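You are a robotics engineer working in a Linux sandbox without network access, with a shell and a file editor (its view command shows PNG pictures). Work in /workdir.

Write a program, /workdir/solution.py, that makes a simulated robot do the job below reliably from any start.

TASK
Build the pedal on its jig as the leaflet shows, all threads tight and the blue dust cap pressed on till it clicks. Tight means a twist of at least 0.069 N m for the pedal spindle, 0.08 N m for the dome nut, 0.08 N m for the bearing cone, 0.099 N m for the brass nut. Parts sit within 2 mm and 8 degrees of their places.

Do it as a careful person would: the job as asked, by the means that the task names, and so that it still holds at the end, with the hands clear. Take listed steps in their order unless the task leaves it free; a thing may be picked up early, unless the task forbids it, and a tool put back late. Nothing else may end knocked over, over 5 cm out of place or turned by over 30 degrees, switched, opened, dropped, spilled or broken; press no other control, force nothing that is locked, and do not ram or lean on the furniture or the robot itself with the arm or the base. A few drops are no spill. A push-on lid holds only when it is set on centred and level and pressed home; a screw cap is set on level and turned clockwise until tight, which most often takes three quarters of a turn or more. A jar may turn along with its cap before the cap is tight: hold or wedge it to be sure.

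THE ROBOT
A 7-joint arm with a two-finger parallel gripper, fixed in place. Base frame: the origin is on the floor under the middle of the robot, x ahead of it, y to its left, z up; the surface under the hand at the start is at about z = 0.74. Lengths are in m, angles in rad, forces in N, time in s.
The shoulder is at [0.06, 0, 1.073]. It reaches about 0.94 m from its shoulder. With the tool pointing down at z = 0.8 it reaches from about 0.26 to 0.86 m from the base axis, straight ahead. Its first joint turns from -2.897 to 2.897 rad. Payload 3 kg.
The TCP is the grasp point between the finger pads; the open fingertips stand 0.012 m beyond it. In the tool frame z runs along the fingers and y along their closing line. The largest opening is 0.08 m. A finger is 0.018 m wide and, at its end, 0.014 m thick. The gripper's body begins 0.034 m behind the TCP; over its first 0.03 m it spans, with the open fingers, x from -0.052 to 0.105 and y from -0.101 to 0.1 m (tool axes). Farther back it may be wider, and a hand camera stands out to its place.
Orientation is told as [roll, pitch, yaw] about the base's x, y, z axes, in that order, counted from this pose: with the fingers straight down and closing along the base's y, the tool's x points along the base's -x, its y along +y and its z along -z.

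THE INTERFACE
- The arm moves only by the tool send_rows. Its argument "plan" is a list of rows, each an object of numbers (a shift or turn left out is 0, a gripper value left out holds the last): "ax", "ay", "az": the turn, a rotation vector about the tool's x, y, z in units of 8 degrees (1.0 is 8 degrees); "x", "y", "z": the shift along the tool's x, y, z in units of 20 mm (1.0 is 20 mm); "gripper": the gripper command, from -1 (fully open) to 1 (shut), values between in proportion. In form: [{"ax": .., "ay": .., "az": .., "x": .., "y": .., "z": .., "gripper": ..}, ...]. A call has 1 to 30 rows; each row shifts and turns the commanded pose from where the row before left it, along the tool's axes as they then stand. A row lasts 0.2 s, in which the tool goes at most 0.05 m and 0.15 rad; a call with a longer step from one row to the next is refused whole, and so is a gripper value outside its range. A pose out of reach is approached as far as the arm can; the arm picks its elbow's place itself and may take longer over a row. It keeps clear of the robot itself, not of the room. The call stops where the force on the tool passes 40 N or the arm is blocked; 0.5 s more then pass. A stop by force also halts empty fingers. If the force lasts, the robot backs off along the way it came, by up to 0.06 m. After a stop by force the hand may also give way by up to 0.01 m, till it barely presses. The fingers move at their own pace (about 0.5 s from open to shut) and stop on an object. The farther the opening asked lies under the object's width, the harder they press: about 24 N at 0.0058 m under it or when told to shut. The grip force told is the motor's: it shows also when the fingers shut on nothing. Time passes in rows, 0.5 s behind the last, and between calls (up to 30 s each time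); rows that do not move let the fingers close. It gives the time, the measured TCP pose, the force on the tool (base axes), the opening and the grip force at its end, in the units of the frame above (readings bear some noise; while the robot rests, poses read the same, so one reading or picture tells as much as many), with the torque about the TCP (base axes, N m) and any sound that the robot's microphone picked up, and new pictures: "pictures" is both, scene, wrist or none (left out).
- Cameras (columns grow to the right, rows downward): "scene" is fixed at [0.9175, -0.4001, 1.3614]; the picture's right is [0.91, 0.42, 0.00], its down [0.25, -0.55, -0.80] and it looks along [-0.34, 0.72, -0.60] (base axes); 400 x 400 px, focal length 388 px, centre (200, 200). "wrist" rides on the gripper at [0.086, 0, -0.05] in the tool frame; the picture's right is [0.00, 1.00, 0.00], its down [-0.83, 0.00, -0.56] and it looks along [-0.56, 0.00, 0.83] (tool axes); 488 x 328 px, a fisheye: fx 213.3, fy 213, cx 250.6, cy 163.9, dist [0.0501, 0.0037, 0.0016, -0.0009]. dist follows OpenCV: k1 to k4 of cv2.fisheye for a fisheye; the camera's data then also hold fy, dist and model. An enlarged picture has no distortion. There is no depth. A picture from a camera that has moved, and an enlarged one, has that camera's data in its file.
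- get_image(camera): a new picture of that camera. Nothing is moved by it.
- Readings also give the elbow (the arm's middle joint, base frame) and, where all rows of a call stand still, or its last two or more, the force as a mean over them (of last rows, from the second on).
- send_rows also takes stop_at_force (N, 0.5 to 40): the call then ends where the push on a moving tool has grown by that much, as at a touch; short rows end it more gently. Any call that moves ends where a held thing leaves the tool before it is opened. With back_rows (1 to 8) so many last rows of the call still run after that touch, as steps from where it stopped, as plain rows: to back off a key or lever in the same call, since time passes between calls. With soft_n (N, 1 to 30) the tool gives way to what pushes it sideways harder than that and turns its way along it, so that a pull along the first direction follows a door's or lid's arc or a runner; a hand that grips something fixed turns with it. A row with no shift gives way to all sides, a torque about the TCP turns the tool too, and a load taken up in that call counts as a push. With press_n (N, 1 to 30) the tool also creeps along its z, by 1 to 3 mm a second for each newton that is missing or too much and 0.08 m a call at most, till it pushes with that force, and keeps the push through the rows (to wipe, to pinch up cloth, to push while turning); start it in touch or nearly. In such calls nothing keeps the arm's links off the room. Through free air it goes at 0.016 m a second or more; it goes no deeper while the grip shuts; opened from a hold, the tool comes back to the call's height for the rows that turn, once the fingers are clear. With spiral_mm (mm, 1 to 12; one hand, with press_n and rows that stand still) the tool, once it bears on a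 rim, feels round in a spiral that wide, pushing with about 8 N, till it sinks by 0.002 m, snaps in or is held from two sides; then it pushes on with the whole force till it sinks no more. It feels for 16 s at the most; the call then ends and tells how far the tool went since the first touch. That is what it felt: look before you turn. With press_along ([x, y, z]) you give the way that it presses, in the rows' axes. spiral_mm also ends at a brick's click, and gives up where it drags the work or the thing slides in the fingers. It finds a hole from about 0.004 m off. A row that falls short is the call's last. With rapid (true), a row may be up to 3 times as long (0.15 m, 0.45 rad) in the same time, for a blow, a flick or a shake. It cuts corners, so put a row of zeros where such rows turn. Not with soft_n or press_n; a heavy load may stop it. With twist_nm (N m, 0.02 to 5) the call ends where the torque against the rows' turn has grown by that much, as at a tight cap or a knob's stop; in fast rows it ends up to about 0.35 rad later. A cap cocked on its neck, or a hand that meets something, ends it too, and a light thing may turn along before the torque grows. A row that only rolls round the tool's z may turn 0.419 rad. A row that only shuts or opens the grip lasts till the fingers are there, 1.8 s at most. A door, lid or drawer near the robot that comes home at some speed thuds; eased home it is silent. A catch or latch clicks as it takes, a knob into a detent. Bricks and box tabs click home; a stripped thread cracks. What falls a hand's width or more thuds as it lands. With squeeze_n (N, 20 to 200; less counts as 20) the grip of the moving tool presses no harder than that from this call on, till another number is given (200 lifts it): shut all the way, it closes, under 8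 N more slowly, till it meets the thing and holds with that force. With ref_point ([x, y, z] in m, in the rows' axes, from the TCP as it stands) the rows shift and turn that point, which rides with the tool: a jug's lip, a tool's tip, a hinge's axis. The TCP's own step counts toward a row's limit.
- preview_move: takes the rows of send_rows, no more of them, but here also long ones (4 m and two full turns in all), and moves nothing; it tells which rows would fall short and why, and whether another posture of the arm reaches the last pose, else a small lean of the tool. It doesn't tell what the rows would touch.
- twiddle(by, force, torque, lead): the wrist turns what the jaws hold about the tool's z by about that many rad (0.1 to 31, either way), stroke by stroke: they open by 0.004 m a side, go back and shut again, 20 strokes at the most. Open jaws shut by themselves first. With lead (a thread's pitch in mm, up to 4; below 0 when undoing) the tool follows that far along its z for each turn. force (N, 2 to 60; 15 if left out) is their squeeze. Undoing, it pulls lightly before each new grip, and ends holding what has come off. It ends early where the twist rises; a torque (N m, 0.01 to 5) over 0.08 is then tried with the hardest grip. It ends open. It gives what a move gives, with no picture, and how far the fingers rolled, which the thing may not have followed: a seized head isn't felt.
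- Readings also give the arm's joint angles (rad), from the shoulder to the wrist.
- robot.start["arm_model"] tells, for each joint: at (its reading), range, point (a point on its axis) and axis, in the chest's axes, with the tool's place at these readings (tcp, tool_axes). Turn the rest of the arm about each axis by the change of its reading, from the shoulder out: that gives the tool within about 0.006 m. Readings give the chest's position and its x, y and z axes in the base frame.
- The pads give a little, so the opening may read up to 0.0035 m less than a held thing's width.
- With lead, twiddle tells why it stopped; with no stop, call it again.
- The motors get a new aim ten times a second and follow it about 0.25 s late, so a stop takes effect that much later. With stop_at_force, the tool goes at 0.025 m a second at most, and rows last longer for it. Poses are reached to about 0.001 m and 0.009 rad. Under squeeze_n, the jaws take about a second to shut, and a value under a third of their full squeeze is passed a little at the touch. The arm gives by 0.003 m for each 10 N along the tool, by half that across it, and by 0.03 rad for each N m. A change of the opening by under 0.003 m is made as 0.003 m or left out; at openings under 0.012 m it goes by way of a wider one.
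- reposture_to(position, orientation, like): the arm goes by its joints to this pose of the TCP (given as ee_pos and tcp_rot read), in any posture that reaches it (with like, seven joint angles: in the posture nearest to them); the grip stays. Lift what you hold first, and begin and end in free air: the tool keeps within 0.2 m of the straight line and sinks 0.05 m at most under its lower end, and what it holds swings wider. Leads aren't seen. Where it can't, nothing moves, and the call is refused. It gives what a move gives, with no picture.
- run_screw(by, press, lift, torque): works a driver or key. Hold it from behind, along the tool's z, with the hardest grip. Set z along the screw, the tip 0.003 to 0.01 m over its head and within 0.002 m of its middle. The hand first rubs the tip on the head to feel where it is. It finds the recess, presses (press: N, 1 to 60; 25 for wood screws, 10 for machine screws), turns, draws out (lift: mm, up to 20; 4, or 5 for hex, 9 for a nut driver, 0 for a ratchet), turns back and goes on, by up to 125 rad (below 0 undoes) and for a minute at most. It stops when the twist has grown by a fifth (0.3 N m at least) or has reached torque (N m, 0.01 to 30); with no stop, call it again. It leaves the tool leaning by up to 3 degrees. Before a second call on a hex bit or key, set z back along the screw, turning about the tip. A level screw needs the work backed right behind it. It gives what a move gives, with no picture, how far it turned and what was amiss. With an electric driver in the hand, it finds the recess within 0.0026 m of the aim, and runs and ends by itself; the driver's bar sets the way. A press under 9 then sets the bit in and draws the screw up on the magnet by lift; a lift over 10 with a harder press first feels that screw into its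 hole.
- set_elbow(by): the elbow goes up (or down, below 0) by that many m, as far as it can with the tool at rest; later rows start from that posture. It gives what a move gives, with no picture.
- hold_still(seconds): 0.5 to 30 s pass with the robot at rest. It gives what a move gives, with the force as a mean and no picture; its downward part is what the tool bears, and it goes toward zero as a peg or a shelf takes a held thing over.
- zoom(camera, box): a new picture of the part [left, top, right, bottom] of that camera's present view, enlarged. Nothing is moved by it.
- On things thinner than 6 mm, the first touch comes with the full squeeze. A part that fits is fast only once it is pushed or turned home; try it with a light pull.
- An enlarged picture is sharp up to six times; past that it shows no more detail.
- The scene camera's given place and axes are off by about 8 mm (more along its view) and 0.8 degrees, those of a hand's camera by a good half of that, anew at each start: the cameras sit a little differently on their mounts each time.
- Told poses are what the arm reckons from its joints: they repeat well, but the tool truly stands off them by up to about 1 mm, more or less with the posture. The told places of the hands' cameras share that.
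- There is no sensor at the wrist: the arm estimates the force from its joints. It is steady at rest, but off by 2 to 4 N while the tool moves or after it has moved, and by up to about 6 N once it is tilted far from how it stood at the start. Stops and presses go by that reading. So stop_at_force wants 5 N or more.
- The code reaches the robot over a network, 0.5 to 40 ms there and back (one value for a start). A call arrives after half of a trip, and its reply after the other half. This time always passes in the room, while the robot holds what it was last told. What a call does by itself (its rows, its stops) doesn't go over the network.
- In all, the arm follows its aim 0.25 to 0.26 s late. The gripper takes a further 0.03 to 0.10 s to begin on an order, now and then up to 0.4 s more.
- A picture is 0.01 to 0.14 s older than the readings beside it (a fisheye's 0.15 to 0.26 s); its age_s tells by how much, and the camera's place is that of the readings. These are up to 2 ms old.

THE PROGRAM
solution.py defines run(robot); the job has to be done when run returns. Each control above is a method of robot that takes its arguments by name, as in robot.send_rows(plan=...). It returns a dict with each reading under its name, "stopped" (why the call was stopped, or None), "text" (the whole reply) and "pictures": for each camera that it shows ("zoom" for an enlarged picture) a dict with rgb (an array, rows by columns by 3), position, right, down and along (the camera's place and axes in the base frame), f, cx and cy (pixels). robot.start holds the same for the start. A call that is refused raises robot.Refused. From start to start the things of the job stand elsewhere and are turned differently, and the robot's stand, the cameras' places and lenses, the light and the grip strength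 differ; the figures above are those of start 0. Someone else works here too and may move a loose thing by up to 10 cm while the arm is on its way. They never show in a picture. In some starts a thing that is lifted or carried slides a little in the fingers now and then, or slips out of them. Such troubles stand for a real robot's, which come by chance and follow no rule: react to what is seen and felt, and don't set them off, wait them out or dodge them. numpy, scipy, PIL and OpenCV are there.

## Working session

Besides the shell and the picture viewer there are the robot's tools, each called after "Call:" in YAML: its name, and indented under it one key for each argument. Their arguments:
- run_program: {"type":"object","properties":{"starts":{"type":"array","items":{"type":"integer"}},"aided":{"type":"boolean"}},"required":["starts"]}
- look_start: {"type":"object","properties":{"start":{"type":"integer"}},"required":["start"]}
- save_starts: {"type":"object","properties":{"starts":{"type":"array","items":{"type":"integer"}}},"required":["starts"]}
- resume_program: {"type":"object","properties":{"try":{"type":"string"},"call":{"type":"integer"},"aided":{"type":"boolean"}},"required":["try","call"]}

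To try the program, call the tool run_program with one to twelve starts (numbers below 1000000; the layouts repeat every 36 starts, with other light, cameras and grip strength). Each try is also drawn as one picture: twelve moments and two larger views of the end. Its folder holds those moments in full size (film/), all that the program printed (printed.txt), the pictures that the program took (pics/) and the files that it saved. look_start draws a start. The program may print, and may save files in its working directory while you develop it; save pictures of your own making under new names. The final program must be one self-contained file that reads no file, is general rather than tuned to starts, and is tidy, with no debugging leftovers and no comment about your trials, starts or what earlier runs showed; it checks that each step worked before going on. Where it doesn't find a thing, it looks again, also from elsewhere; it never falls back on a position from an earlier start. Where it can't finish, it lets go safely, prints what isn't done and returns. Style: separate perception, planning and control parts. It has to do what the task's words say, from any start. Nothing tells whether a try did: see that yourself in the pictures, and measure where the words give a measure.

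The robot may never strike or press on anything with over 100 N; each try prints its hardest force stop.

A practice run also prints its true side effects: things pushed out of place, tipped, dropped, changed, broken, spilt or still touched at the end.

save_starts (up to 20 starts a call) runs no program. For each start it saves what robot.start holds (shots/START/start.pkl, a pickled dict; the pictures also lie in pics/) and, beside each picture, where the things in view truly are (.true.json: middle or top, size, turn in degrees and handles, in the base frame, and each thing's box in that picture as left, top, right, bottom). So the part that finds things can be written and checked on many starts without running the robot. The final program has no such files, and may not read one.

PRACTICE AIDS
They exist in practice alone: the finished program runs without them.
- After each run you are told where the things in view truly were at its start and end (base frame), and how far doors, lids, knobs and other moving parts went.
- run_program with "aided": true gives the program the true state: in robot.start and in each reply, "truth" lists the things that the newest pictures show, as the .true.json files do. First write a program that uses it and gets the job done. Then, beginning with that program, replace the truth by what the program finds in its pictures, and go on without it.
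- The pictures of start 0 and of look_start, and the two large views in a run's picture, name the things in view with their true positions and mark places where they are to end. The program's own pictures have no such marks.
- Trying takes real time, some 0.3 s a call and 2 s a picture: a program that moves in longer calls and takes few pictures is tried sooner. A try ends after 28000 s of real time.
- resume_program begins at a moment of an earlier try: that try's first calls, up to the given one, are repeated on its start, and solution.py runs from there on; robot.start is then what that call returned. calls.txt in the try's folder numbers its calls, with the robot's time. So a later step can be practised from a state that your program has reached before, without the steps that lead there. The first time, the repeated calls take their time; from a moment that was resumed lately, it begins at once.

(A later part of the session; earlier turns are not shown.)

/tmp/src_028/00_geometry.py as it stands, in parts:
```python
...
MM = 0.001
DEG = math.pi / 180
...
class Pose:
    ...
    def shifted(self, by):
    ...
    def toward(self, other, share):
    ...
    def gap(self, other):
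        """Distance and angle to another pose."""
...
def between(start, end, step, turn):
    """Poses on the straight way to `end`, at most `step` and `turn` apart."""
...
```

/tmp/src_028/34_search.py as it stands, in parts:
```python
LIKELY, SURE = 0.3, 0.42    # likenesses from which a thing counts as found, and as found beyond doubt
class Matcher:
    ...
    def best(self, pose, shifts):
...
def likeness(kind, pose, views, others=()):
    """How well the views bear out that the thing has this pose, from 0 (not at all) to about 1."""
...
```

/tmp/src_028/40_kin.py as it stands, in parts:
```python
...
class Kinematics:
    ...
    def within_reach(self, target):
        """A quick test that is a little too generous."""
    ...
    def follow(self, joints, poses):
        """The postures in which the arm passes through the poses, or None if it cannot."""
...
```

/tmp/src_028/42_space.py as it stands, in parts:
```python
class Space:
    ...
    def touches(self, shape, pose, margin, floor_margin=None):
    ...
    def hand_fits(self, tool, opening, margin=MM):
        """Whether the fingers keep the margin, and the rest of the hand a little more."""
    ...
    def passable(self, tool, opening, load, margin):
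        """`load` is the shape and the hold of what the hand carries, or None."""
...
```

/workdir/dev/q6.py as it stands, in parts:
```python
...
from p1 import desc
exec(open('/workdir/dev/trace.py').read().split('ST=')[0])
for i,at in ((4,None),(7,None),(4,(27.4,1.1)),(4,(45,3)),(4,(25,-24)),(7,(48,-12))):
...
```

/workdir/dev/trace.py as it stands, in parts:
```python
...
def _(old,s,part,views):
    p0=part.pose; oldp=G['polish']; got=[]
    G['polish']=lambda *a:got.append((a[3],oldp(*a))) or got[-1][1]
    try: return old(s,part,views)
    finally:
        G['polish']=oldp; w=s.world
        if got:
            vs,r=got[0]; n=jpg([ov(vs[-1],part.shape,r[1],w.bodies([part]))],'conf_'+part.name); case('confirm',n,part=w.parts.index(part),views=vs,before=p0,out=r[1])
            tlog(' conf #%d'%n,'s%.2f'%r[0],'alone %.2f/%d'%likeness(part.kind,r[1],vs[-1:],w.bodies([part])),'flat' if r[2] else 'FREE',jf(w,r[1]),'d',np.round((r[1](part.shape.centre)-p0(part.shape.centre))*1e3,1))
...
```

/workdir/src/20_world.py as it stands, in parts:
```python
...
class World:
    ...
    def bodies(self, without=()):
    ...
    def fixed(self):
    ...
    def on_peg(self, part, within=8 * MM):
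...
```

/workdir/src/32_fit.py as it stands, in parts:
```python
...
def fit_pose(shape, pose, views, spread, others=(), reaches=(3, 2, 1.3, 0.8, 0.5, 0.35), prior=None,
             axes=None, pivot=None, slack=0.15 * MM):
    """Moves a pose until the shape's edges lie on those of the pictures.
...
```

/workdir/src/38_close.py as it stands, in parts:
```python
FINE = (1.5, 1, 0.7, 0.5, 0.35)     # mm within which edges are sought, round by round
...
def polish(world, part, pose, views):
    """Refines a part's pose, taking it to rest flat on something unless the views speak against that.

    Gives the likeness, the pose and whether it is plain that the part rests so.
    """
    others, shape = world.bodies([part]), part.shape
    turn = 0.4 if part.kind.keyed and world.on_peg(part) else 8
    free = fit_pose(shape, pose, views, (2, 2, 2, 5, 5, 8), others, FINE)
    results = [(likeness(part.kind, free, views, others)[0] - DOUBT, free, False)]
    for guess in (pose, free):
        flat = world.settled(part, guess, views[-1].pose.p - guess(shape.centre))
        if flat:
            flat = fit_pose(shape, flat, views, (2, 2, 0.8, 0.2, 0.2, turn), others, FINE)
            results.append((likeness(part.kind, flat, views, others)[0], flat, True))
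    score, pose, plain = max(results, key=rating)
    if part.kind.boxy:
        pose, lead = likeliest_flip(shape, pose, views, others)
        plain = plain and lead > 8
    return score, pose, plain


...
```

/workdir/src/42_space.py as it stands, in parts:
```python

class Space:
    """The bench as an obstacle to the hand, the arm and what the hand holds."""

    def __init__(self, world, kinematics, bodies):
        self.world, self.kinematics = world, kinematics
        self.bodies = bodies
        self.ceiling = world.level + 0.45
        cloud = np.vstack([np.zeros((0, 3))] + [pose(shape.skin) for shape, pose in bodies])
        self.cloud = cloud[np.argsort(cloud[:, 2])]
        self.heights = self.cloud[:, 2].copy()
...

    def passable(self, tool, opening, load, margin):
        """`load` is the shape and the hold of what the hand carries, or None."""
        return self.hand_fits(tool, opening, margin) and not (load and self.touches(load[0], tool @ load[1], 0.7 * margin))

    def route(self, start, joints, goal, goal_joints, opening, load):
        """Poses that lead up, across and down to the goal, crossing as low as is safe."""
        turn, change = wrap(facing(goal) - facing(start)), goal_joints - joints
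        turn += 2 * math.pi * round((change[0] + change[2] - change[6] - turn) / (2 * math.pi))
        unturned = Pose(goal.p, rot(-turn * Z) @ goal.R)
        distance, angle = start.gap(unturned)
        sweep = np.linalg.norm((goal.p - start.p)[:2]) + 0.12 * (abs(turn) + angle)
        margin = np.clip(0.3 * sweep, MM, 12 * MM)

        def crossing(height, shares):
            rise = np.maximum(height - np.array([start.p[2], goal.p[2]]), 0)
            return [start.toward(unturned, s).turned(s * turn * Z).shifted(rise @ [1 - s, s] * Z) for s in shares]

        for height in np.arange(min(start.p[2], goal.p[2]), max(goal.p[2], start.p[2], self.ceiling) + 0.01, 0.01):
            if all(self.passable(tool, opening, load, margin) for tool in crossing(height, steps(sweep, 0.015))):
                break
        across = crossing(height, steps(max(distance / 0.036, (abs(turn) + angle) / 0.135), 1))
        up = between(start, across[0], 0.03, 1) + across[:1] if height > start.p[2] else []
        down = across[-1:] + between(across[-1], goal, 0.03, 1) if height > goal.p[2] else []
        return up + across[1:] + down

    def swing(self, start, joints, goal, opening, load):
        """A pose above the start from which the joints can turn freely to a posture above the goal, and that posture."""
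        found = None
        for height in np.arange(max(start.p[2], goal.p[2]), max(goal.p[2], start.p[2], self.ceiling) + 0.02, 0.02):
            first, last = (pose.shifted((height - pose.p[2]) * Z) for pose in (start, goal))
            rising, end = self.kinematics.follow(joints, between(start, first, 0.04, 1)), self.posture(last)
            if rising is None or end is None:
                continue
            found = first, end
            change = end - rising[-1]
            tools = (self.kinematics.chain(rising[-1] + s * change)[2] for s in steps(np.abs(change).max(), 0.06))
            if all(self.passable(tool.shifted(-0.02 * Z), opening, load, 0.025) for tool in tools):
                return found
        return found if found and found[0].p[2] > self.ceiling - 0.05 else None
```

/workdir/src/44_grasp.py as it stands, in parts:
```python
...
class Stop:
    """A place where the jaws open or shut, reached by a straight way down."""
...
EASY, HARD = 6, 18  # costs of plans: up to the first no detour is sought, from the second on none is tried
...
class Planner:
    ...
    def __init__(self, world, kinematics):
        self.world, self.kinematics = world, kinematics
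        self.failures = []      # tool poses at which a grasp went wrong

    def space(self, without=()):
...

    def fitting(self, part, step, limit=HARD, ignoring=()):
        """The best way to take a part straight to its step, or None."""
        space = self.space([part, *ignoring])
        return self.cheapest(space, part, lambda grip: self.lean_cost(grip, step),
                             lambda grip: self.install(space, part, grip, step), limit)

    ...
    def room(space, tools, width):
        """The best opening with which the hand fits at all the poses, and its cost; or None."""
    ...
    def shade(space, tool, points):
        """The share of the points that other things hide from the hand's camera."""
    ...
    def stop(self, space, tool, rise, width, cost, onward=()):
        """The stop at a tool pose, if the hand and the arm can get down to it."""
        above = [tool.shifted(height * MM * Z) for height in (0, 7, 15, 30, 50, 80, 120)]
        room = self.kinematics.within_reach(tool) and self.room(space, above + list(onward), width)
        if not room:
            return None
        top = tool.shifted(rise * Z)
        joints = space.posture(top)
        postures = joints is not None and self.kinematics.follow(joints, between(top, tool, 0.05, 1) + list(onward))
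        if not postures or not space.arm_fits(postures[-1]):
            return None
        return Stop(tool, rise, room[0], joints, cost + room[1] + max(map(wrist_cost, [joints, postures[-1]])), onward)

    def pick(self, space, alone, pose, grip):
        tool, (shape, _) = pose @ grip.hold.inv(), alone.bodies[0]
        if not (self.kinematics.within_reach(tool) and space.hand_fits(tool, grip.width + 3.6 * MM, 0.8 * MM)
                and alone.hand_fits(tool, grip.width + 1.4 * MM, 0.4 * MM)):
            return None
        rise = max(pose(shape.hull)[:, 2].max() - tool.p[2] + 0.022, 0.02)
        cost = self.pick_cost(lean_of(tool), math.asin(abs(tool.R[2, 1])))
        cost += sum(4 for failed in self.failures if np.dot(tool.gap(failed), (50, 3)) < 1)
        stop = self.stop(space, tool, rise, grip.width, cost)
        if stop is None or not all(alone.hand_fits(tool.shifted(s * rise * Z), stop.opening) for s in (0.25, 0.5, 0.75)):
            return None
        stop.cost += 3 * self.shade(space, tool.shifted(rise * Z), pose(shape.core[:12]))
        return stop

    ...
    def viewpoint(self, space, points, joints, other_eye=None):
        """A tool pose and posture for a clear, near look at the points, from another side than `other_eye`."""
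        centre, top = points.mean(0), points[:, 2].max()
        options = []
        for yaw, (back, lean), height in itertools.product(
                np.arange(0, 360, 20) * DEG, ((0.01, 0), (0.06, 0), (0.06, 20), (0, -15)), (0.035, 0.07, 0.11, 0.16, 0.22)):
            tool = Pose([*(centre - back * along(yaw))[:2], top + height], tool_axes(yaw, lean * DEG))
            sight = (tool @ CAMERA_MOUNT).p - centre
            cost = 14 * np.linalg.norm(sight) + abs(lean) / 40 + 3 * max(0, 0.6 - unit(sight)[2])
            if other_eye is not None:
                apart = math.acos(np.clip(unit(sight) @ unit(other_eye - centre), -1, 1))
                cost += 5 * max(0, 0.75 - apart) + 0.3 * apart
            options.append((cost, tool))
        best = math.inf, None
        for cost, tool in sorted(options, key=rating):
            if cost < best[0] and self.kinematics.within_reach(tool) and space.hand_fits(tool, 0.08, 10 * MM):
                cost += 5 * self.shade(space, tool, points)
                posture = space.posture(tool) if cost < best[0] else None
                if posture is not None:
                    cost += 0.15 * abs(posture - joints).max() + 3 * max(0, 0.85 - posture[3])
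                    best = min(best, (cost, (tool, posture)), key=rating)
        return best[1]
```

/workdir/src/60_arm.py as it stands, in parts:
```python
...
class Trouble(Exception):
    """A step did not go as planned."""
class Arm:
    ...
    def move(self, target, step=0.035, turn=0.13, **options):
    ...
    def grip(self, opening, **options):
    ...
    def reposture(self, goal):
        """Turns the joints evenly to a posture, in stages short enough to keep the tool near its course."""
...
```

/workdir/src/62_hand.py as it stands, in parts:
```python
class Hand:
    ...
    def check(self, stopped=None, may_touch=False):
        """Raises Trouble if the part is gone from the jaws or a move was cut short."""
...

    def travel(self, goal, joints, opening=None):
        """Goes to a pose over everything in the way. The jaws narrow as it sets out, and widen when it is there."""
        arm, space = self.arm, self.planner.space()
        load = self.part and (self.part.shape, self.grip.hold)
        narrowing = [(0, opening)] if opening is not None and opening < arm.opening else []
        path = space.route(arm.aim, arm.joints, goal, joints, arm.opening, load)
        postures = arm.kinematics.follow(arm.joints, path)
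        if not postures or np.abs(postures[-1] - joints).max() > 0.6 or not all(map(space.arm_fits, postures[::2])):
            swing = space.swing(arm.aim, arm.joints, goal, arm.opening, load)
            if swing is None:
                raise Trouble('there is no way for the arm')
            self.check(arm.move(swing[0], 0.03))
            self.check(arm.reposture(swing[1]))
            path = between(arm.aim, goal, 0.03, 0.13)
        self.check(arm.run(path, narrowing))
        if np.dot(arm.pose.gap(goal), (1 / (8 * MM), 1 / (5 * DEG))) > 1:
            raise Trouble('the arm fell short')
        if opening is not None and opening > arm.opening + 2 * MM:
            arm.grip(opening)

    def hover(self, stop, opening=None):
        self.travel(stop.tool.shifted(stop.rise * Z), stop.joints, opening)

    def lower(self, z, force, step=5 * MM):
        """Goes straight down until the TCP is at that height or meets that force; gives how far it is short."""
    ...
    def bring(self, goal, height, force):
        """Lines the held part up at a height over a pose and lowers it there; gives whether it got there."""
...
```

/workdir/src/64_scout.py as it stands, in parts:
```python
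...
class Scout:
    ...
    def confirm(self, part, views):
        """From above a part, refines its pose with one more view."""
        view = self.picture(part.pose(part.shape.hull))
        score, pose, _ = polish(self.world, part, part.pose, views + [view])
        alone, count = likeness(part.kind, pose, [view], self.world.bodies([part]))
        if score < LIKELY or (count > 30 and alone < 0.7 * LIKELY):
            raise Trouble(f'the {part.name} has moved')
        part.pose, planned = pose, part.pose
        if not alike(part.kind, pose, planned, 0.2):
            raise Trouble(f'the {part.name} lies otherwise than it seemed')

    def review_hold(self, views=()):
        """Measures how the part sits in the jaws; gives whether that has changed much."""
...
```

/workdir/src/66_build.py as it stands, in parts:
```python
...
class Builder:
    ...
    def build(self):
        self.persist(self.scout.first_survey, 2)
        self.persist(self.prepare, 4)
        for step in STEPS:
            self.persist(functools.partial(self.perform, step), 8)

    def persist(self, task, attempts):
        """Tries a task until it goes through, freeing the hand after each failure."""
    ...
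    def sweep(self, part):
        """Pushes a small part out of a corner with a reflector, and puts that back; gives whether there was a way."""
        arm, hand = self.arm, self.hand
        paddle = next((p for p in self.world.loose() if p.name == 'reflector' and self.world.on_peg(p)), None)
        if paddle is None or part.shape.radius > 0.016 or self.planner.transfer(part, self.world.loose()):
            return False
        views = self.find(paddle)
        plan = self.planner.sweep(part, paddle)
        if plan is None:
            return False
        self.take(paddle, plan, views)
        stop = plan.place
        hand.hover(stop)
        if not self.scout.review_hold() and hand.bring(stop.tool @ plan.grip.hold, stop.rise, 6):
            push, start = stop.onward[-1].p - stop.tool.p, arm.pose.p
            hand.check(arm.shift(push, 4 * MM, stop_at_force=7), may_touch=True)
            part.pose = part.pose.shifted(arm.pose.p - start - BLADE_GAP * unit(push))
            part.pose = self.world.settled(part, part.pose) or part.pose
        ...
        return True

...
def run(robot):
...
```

```bash
cd /workdir; cat src/14_kinds.py src/16_steps.py; sed -n 66,100p src/12_models.py
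```

```text
UNSEEN, WOOD, BOARD, METAL, BLACK, TEAL, BLUE, RED, AMBER, BRASS = range(10)


@dataclass(eq=False)
class Kind:
    """What there is to know about a sort of thing in order to find it and to take it."""

    shape: Shape
    colour: int
    period: int = 0         # degrees about its axis after which it looks the same; 0 if it is round
    rests: tuple = ()       # directions, other than its axis, that point up when it lies still
    pinches: tuple = ()     # closing line, width and contact points (mm) of each way to grip it; best first
    reversible: bool = False    # whether it works either way up
    squeeze: float = 200    # the hardest grip that it may get (N)
    soft: bool = False      # whether shut jaws would squash it
    keyed: bool = False     # whether its holder sets its heading
    boxy: bool = False      # whether its outline stays the same when it is turned over or round

    def orientations(self, step, ups=None):
        """Its attitudes on a level surface, about `step` apart."""
        for up in ups or (Z, *self.rests):
            on_end = abs(up[2]) == 1
            period = self.period * DEG if on_end else 2 * math.pi
            for share in steps(period, step)[1:]:
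                yield rot(share * period * Z) @ turn_onto(up, Z)

    def turns(self):
        """The turns about its axis that leave it looking the same."""
        return [Pose(R=rot(angle * DEG * Z)) for angle in range(0, 360, self.period or 15)]

    def twins(self):
        """The same with its reversals."""
        return self.turns + [pose.turned(math.pi * X, self.shape.centre) for pose in self.turns if self.reversible]

    def nearest_rest(self, up):
        """The direction nearest to `up` (its own axes) that points up in one of its rests."""
        turns = [twin.R for twin in self.twins] + [rot(heading(up) * Z)] * (not self.period)
        return max((R @ unit(rest) for rest in (Z, *self.rests) for R in turns), key=lambda rest: rest @ up)


KINDS = {
    'spindle': Kind(spindle_shape(), BLACK, 0, [(1, 0, -0.09)], [(X, 10.8, [(0, 0, 96), (0, 0, 70)])]),
    'seal': Kind(ring_shape(14.1, 10.1, 0, 4.5).done(), RED, 0, [], [(X, 28.2, [(0, 0, 2.6)])], True, 20, True),
    'cage': Kind(cage_shape(), BOARD, 0, [], [(X, 21.6, [(0, 0, 2.5)])], True, 20),
    'rod plate': Kind(rod_plate_shape(), METAL, 180, [(0, 0.98, -0.18), (0.98, 0, -0.19)],
                      [(X, 65.8, [(0, 0, 68), (0, 0, 50), (0, 0, 30)]), (Y, 5.8, [(30, 0, 66), (30, 0, 40)])]),
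    'barrel': Kind(barrel_shape(), METAL, 0, [X], [(X, 17, [(0, 0, 61), (0, 0, 45)])], True),
    'block': Kind(block_shape(), BLACK, 360, [-Z, X, -X, Y, -Y],
                  [(Y, 25.4, [(3, 0, 60), (3, 0, 48), (3, 0, 35), (3, 0, 12)]),
                   (X, 28.7, [(3.35, 0, 60), (3.35, 0, 45), (3.35, 0, 15)]), (Z, 69.8, [(3, 0, 34.9)])], boxy=True),
    'reflector': Kind(Shape().prism(box(3.7, 15.6), 0, 57.9).done(), AMBER, 180, [X],
                      [(X, 3.7, [(0, 0, 53.5)]), (Y, 15.6, [(0, 0, 55), (0, 0, 42)])], True, 20, keyed=True),
    'cup plate': Kind(cup_plate_shape(), METAL, 180, [-Z], [(Y, 34, [(0, 0, 2)]), (Y, 28.2, [(32, 0, 2)])]),
    'dome nut': Kind(dome_nut_shape(), METAL, 60, [-Z, X], [(X, 11, [(0, 0, 5.5)]), (Y, 12.7, [(0, 0, 5)])]),
    'cone': Kind(cone_shape(), BLACK, 60, [-Z, (0.96, 0, -0.29)], [(X, 15, [(0, 0, 9.5)]), (Y, 19.5, [(0, 0, 4)])]),
    'washer': Kind(ring_shape(9, 4.8, 0, 2).done(), METAL, 0, [], [(X, 18, [(0, 0, 2)])], True, 20),
    'brass nut': Kind(Shape(1.0).prism(hexagon(13), 0, 7).circle(4.1, 7).circle(4.1, 0).done(), BRASS, 60,
                      [X], [(X, 13, [(0, 0, 5)]), (Y, 15, [(0, 0, 3.5)])], True),
    'cap': Kind(Shape().lathe([(15.5, 0), (15.5, 24.1), (12, 28.1)]).circle(13.4, 0).done(), BLUE, 0,
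                [-Z, X], [(X, 31, [(0, 0, 19), (0, 0, 13), (0, 0, 7)])], squeeze=20, soft=True),
}
JIG = Kind(jig_shape(), TEAL, 360)
LEAFLET = Kind(leaflet_shape(), METAL, 360)

# What each board carries when it is stocked: the part and the place of its foot (mm).
STOCK = ([('seal', -61, -94, 24), ('cage', -1, -94, 22), ('cage', 59, -94, 22), ('cup plate', -1, -42, 24),
          ('barrel', 39, 82, 10), ('spindle', -46, 82, 12), ('rod plate', -1, 17, 17.5)],
         [('washer', 0, -40, 22), ('cone', -58, -40, 20), ('brass nut', 58, -40, 20), ('cap', 58, 20, 10),
          ('reflector', -57.5, 20.5, 10), ('reflector', 0.5, 20.5, 10), ('block', -48, 84, 10), ('block', 38, 83, 10),
          ('dome nut', -30, -93, 18), ('dome nut', 30, -93, 18)])
BOARDS = (Kind(board_shape([((-61, -94), (12, 24), (9, 28)), ((-1, -94), (9, 22), (5.2, 25)),
                            ((59, -94), (9, 22), (5.2, 25)), ((-1, -42), (9, 24), (4.5, 28)),
                            ((-1, 17), (10, 22), (4.8, 28)), ((39, 82), (5, 30)), ((-46, 82), (12, 31))]), BOARD),
          Kind(board_shape([((0, -40), (7.5, 22), (3.4, 24)), ((-58, -40), (5.3, 20), (3.3, 30)),
                            ((58, -40), (5.3, 20), (3.3, 26)), ((58, 20), (12, 17)),
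                            ((-30, -93), (4.5, 18), (2.2, 23)), ((30, -93), (4.5, 18), (2.2, 23)),
                            ((-48, 84), (2.8, 25)), ((38, 83), (2.8, 25))], holders=[(-57.5, 20.5), (0.5, 20.5)]), BOARD))
BLANK = board_shape([])

TIPS = 12 * MM      # how far the fingers reach beyond the TCP
FINGERS = {side: finger_shape(side) for side in (1, -1)}
PALM = Shape().solid(box(56, 202), -100, box(50, 202), -34).done(halo=0)
HAND = hand_shape()
CAMERA_MOUNT = Pose(np.array([87.55, 0.61, -51.0]) * MM, rot([-0.46816, -0.46731, 1.51953]))



@dataclass(frozen=True)
class Thread:
    """How a part is screwed on. Heights are in mm."""

    pitch: float
    torque: float       # well above the least that counts as tight (N m)
    bites: float        # height of its foot above the bench where the thread begins to hold it up
    grip: float         # height of the TCP above its foot while it is turned
    lowest: float = 0   # height above the bench under which the turning fingers would meet other parts

    def level(self, foot):
        """The TCP's height for turning the part with its foot at that height."""
        return max(foot + self.grip, self.lowest)


@dataclass(frozen=True)
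class Step:
    """A step of the leaflet. Heights are those of the part's foot above the bench, in mm."""

    part: str
    mate: int           # the step whose part it goes onto; None for the jig
    x: float            # its place along the mate's x axis
    turn: float         # degrees between its x axis and the mate's
    entry: float        # where it meets the mate
    release: float      # from where down it may be let go
    seat: float
    thread: Thread = None
    snaps: bool = False
    deepest: float = None   # for a part that would tip the pedal if it were pushed in farther
    lean: float = 0         # of the hand, in degrees, so that it passes the spindle
    better: 'Step' = None   # another way to do the step, taken where there is room for it

    @property
    def rocks(self):
        """Whether the mate belongs to the pedal's body, which has play on the spindle."""
        return self.mate not in (None, 0)


DOME_THREAD = Thread(1.0, 0.13, 145.5, 13.5, 156.5)
STEPS = (
    Step('spindle', None, 0, 0, 46.3, 43, 34.4, Thread(1.2, 0.12, 41.2, 100)),
    Step('seal', 0, 0, 0, 163.3, 135, 55.7, better=Step('seal', 0, 0, 0, 163.3, 58, 55.7, lean=55)),
    Step('cage', 0, 0, 0, 163.3, 135, 61.1),
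    Step('rod plate', 0, 0, 0, 159, 64, 60.3),
    Step('barrel', 0, 0, 0, 163.3, 110, 67.4),
    Step('block', 3, 30, 0, 146.1, 108, 67.2),
    Step('block', 3, -30, 180, 146.1, 108, 67.2),
    Step('reflector', 5, 13.35, 0, 137, 130, 77, deepest=128),
    Step('reflector', 6, 13.35, 0, 137, 130, 77, deepest=128),
    Step('cup plate', 3, 0, 0, 163.3, 141.5, 137),
    Step('dome nut', 9, 30, 0, 146.1, 147.2, 139.3, DOME_THREAD),
    Step('dome nut', 9, -30, 0, 146.1, 147.2, 139.3, DOME_THREAD),
    Step('cage', 0, 0, 0, 163.3, 153, 140),
    Step('cone', 0, 0, 0, 163.3, 157, 142.6, Thread(1.0, 0.13, 149.5, 18.5)),
    Step('washer', 0, 0, 0, 163.3, 160, 154.5),
    Step('brass nut', 0, 0, 0, 163.3, 163.8, 156.4, Thread(1.0, 0.16, 162.4, 14.5)),
    Step('cap', 0, 0, 0, 163.3, 147, 139.5, snaps=True),
)
SWEEP = 110 * DEG   # of one stroke on a thread, centred where the jaws close across the pedal
    """One finger in the tool's frame, with the jaws shut."""
    def across(x, near, far):
        return rect(-x, x, *sorted((side * near, side * far)))

    shape = Shape(0.7).solid(across(8.5, 0, 14.3), -5.5, across(8.4, 0, 14.3), 12)
    shape.solid(across(9.5, 13, 25), -22, across(8.8, 8, 15), -5.5)
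    shape.solid(across(10.5, 9, 26), -36, across(9.5, 13, 25), -22)
    for a, b in (((8.45, 9.37, -4.5), (8.45, 9.37, 8)), ((-8.25, 1, -5.5), (-8.25, 7, -5.5)),
                 ((7.4, 1, 10.85), (7.4, 11, 10.85)), ((8.45, 14.3, -4.5), (8.45, 14.3, 8)),
                 ((7, 8, -5.5), (-8, 8, -5.5))):
        shape.line(np.multiply(a, (1, side, 1)), np.multiply(b, (1, side, 1)))
    return shape.done(halo=0.5)


def hand_shape():
    """The hand without its fingers, in the tool's frame: palm, cable box, camera, boom and wrist."""
    shape = Shape().solid(box(56, 202), -100, box(52, 202), -34)
    shape.prism(rect(-52, -26, -24, 24), -97, -47)
    shape.solid(rect(74, 118, -22, 22), -63, rect(96, 104, -22, 22), -40)
    shape.solid(rect(84, 98, -22, 22), -87, rect(74, 118, -22, 22), -63)
    shape.prism(rect(26, 98, -14, 14), -112, -80)
    shape.prism(rect(-46, 46, -92, 46, cut=20), -145, -100)
    return shape.prism(ngon(8, 52), -270, -145).done()


def board_shape(pegs, holders=()):
    """A parts board. Each peg is its place and the radius and top of each of its steps."""
    shape = Shape(3.0).prism(box(175, 235), 0, 10, lower=False, sides=False)
    for at, *profile in pegs:
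        for (r, top), foot in zip(profile, [10] + [top for _, top in profile]):
            shape.lathe([(r, foot), (r, top)], at, rims=[1])
    for at in holders:
        shape.prism(box(15, 24, at), 10, 24, lower=False)
    return shape.done()
```

```bash
cd /workdir; cp -r src /tmp/src_031; python3 - <<'E'
import re
def sub(f,a,b,n=1):
    s=open(f).read(); assert s.count(a)>=1,(f,a); assert n!=1 or s.count(a)==1,(f,a,s.count(a)); open(f,'w').write(s.replace(a,b))
f='src/42_space.py'
sub(f,'''    def passable(self, tool, opening, load, margin):
        """`load` is the shape and the hold of what the hand carries, or None."""
        return self.hand_fits(tool, opening, margin) and not (load and self.touches(load[0], tool @ load[1], 0.7 * margin))

    def route(self, start, joints, goal, goal_joints, opening, load):
        """Poses that lead up, across and down to the goal, crossing as low as is safe."""''','''    def passable(self, tool, openings, load, margin):
        """`load` is the shape and the hold of what the hand carries, or None."""
        return (all(self.hand_fits(tool, opening, margin) for opening in openings)
                and not (load and self.touches(load[0], tool @ load[1], 0.7 * margin)))

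    def route(self, start, joints, goal, goal_joints, openings, load):
        """The poses that lead up, those that lead across as low as is safe, and those that lead down to the goal."""''')
sub(f,"self.passable(tool, opening, load, margin) for tool in crossing","self.passable(tool, openings, load, margin) for tool in crossing")
sub(f,'''        down = across[-1:] + between(across[-1], goal, 0.03, 1) if height > goal.p[2] else []
        return up + across[1:] + down

    def swing(self, start, joints, goal, opening, load):''','''        return up, across[1:], across[-1:] + descent(across[-1], goal) if height > goal.p[2] else []

    def swing(self, start, joints, goal, openings, load):''')
sub(f,"tool.shifted(-0.02 * Z), opening, load, 0.025)","tool.shifted(-0.02 * Z), openings, load, 0.025)")
sub(f,'''
class Space:''','''
def descent(top, goal):
    """Poses that lead down to the goal, slowly over the last stretch."""
    near = goal.toward(top, min(1, 0.05 / max(top.gap(goal)[0], MM)))
    return between(top, near, 0.03, 0.13) + between(near, goal, 0.01, 0.13)


class Space:''')
f='src/62_hand.py'
s=open(f).read(); a=s.index('    def travel('); b=s.index('    def hover(')
s=s[:a]+'''    def travel(self, goal, joints, opening=None):
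        """Goes to a pose over everything in the way. The jaws get their new opening at the top of that way."""
        arm, space = self.arm, self.planner.space()
        load = self.part and (self.part.shape, self.grip.hold)
        changes = opening is not None and abs(opening - arm.opening) > 2 * MM
        openings = np.linspace(arm.opening, opening, 3) if changes else [arm.opening]
        up, across, down = space.route(arm.aim, arm.joints, goal, joints, openings, load)
        postures = arm.kinematics.follow(arm.joints, up + across + down)
        if not postures or np.abs(postures[-1] - joints).max() > 0.6 or not all(map(space.arm_fits, postures[::2])):
            swing = space.swing(arm.aim, arm.joints, goal, openings, load)
            if swing is None:
                raise Trouble('there is no way for the arm')
            self.check(arm.move(swing[0], 0.03))
            self.check(arm.reposture(swing[1]))
            up, across, down = [], [arm.aim], descent(arm.aim, goal)
        pause = (up + across or [arm.aim])[-1:] * (4 - len(across) if changes else 0)
        stopped = arm.run(up + across + pause + down, [(len(up), opening)] if changes else [])
        if stopped and 'force' in stopped:
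            self.planner.failures.append(goal)
        self.check(stopped)
        if np.dot(arm.pose.gap(goal), (1 / (8 * MM), 1 / (5 * DEG))) > 1:
            raise Trouble('the arm fell short')

'''+s[b:]
open(f,'w').write(s)
f='src/44_grasp.py'
sub(f,"        self.failures = []      # tool poses at which a grasp went wrong\n","        self.failures = []      # tool poses at which something went wrong\n")
sub(f,'''    def fitting(self, part, step, limit=HARD''','''    def doubt(self, tool):
        """The cost of going where something went wrong before."""
        return sum(4 for failed in self.failures if np.dot(tool.gap(failed), (50, 3)) < 1)

    def fitting(self, part, step, limit=HARD''')
sub(f,"        cost += sum(4 for failed in self.failures if np.dot(tool.gap(failed), (50, 3)) < 1)\n","")
sub(f,"        return Stop(tool, rise, room[0], joints, cost + room[1] + max(map(wrist_cost, [joints, postures[-1]])), onward)",
"        cost += room[1] + self.doubt(tool) + max(map(wrist_cost, [joints, postures[-1]]))\n        return Stop(tool, rise, room[0], joints, cost, onward)")
sub(f,'''            if cost < best[0] and self.kinematics.within_reach(tool) and space.hand_fits(tool, 0.08, 10 * MM):
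                cost += 5 * self.shade(space, tool, points)''','''            way_down = (space.hand_fits(tool.shifted(height * Z), 0.08, 10 * MM) for height in (0, 0.03, 0.06))
            if cost < best[0] and self.kinematics.within_reach(tool) and all(way_down):
                cost += 5 * self.shade(space, tool, points) + self.doubt(tool)''')
f='src/14_kinds.py'
sub(f,"[(X, 3.7, [(0, 0, 53.5)]), (Y, 15.6, [(0, 0, 55), (0, 0, 42)])], True, 20, keyed=True),","[(X, 3.7, [(0, 0, 53.5)]), (Y, 15.6, [(0, 0, 55), (0, 0, 42)]), (X, 3.7, [(0, 5, 54.5)])],\n                      True, 20, keyed=True),")
f='src/38_close.py'
sub(f,"flat = fit_pose(shape, flat, views, (2, 2, 0.8, 0.2, 0.2, turn), others, FINE)","flat = fit_pose(shape, flat, views, (2, 2, lift, 0.2, 0.2, turn), others, FINE)")
sub(f,"    turn = 0.4 if part.kind.keyed and world.on_peg(part) else 8\n","    turn, lift = 0.4 if part.kind.keyed and world.on_peg(part) else 8, 0.8 if len(views) > 1 else 0.1\n")
f='src/64_scout.py'
sub(f,'''        score, pose, _ = polish(self.world, part, part.pose, views + [view])
        alone, count = likeness(part.kind, pose, [view], self.world.bodies([part]))
        if score < LIKELY or (count > 30 and alone < 0.7 * LIKELY):
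            raise Trouble(f'the {part.name} has moved')
''','''        for fit in (functools.partial(polish, pose=part.pose), examine):
            score, pose, _ = fit(self.world, part, views=views + [view])
            alone, count = likeness(part.kind, pose, [view], self.world.bodies([part]))
            if score > LIKELY and (count <= 30 or alone > 0.7 * LIKELY):
                break
        else:
            raise Trouble(f'the {part.name} has moved')
''')
f='src/66_build.py'
sub(f,"self.persist(self.prepare, 4)","self.persist(self.prepare, 8)")
sub(f,'''        if not self.scout.review_hold() and hand.bring(stop.tool @ plan.grip.hold, stop.rise, 6):
            push,''','''        self.planner.failures.append(stop.tool)
        if not self.scout.review_hold() and hand.bring(stop.tool @ plan.grip.hold, stop.rise, 7):
            push,''')
f='dev/trace.py'
sub(f,"G['polish']=lambda *a:got.append((a[3],oldp(*a))) or got[-1][1]","G['polish']=lambda w,part,pose,views:got.append((views,oldp(w,part,pose,views))) or got[-1][1]")
sub(f,"vs,r=got[0];","vs,r=max(got,key=lambda g:g[1][0]);")
E
cat dev/mk.sh; grep -n "def between" -A8 src/00_geometry.py; grep -n "def steps" -A5 src/00_geometry.py; grep -n "def alike" -A8 src/*.py; cd dev; python3 q6.py
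```

```text
#!/bin/bash
# usage: mk.sh 'python line' -> dev solution.py (src + tracing)
cd /workdir
( cat src/*.py; echo; echo "import os,pickle,time,json"; echo "np.set_printoptions(precision=3,suppress=True,linewidth=200)"; sed -n '4,6p' dev/x.py; echo 'N=[0]; T0=time.time(); cv2.setNumThreads(1)'; cat dev/trace.py; echo "$1" ) > solution.py
python3 -m py_compile solution.py && python3 -m pyflakes solution.py 2>/dev/null | head
105:def between(start, end, step, turn):
106-    """Poses on the straight way to `end`, at most `step` and `turn` apart."""
107-    distance, angle = start.gap(end)
108-    n = max(1, math.ceil(max(distance / step, angle / turn) - 1e-9))
109-    return [start.toward(end, (i + 1) / n) for i in range(n)]
110-
src/34_search.py:139:def alike(kind, a, b, angle):
src/34_search.py-140-    """Whether two poses show the thing in about the same place and attitude."""
src/34_search.py-141-    if np.linalg.norm(a(kind.shape.centre) - b(kind.shape.centre)) > angle * kind.shape.radius + 2 * MM:
src/34_search.py-142-        return False
src/34_search.py-143-    if not kind.period:
src/34_search.py-144-        cosine = a.R[:, 2] @ b.R[:, 2]
src/34_search.py-145-        return (abs(cosine) if kind.reversible else cosine) > math.cos(angle)
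src/34_search.py-146-    return min((a @ twin).gap(b)[1] for twin in kind.twins) < angle
src/34_search.py-147-
4 (9.4 22.7 10.0 y49.6 t0.0) c9.7 w4 pad[0 4] pick f85 l0 o14 > f34 l0 z11 o14 6.1s
   blade (18.7 16.4 11.5 y124.9 t0.0) push [-19.  27.  -0.]
   then (-7.8 47.3 -0.0 y49.6 t0.0) c4.2 w11 pad[5 9] pick f79 l-5 o19 > f173 l-4 z0 o21
7 (22.0 -5.1 10.0 y-130.6 t0.0) c12.6 w4 pad[5 8] pick f-93 l0 o14 > f170 l0 z11 o14 7.6s
   blade (27.7 4.7 11.5 y80.0 t0.0) push [ -8. -47.  -0.]
   then (14.2 -49.4 -0.0 y-130.6 t0.0) c1.8 w11 pad[5 8] pick f-100 l0 o17 > f-57 l0 z0 o21
4 (27.4 1.1 10.0 y17.2 t0.0) c11.1 w4 pad[5 8] pick f85 l0 o14 > f-175 l0 z11 o12 8.6s
   blade (26.3 -9.6 11.5 y-85.1 t0.0) push [-5. 57. -0.]
   then (22.7 55.9 -0.0 y17.2 t0.0) c3.4 w13 pad[5 8] pick f77 l0 o19 > f173 l0 z0 o23
4 (45.0 3.0 10.0 y17.2 t0.0) c7.6 w4 pad[0 4] pick f85 l0 o14 > f94 l0 z11 o14 9.2s
   blade (34.6 2.1 11.5 y-175.1 t0.0) push [27.  2.  0.]
   then (69.9 5.1 0.0 y17.2 t0.0) c3.6 w13 pad[5 8] pick f17 l0 o19 > f173 l0 z0 o23
4 (25.0 -24.0 10.0 y17.2 t0.0) c9.8 w4 pad[0 4] pick f85 l0 o14 > f44 l0 z11 o14 8.0s
   blade (16.5 -18.4 11.5 y134.9 t0.0) push [ 34. -34.   0.]
   then (56.8 -55.9 0.0 y17.2 t0.0) c5.4 w11 pad[5 9] pick f-12 l-10 o19 > f173 l-4 z1 o21
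7 (48.0 -12.0 10.0 y17.2 t0.0) c11.3 w4 pad[0 4] pick f-93 l0 o14 > f-119 l0 z11 o12 5.3s
   blade (40.0 -5.1 11.5 y-30.0 t0.0) push [ 37. -21.  -0.]
   then (82.7 -32.0 -0.0 y17.2 t0.0) NONE
7 (82.7 -32.0 -0.0 y17.2 t0.0) c2.8 w4 pad[0 4] pick f-93 l0 o14 > f-19 l0 z1 o14 5.5s
   blade (86.1 -22.4 1.5 y70.0 t0.0) push [-11. -31.  -0.]
   then (72.4 -60.2 -0.0 y17.2 t0.0) c5.0 w11 pad[5 8] pick f107 l10 o15 > f-57 l10 z0 o21
```

```bash
cd /workdir; dev/mk.sh ''
nproc; free -g | head -2
```

```text
2
               total        used        free      shared  buff/cache   available
Mem:               3           0           3           0           0           3
```

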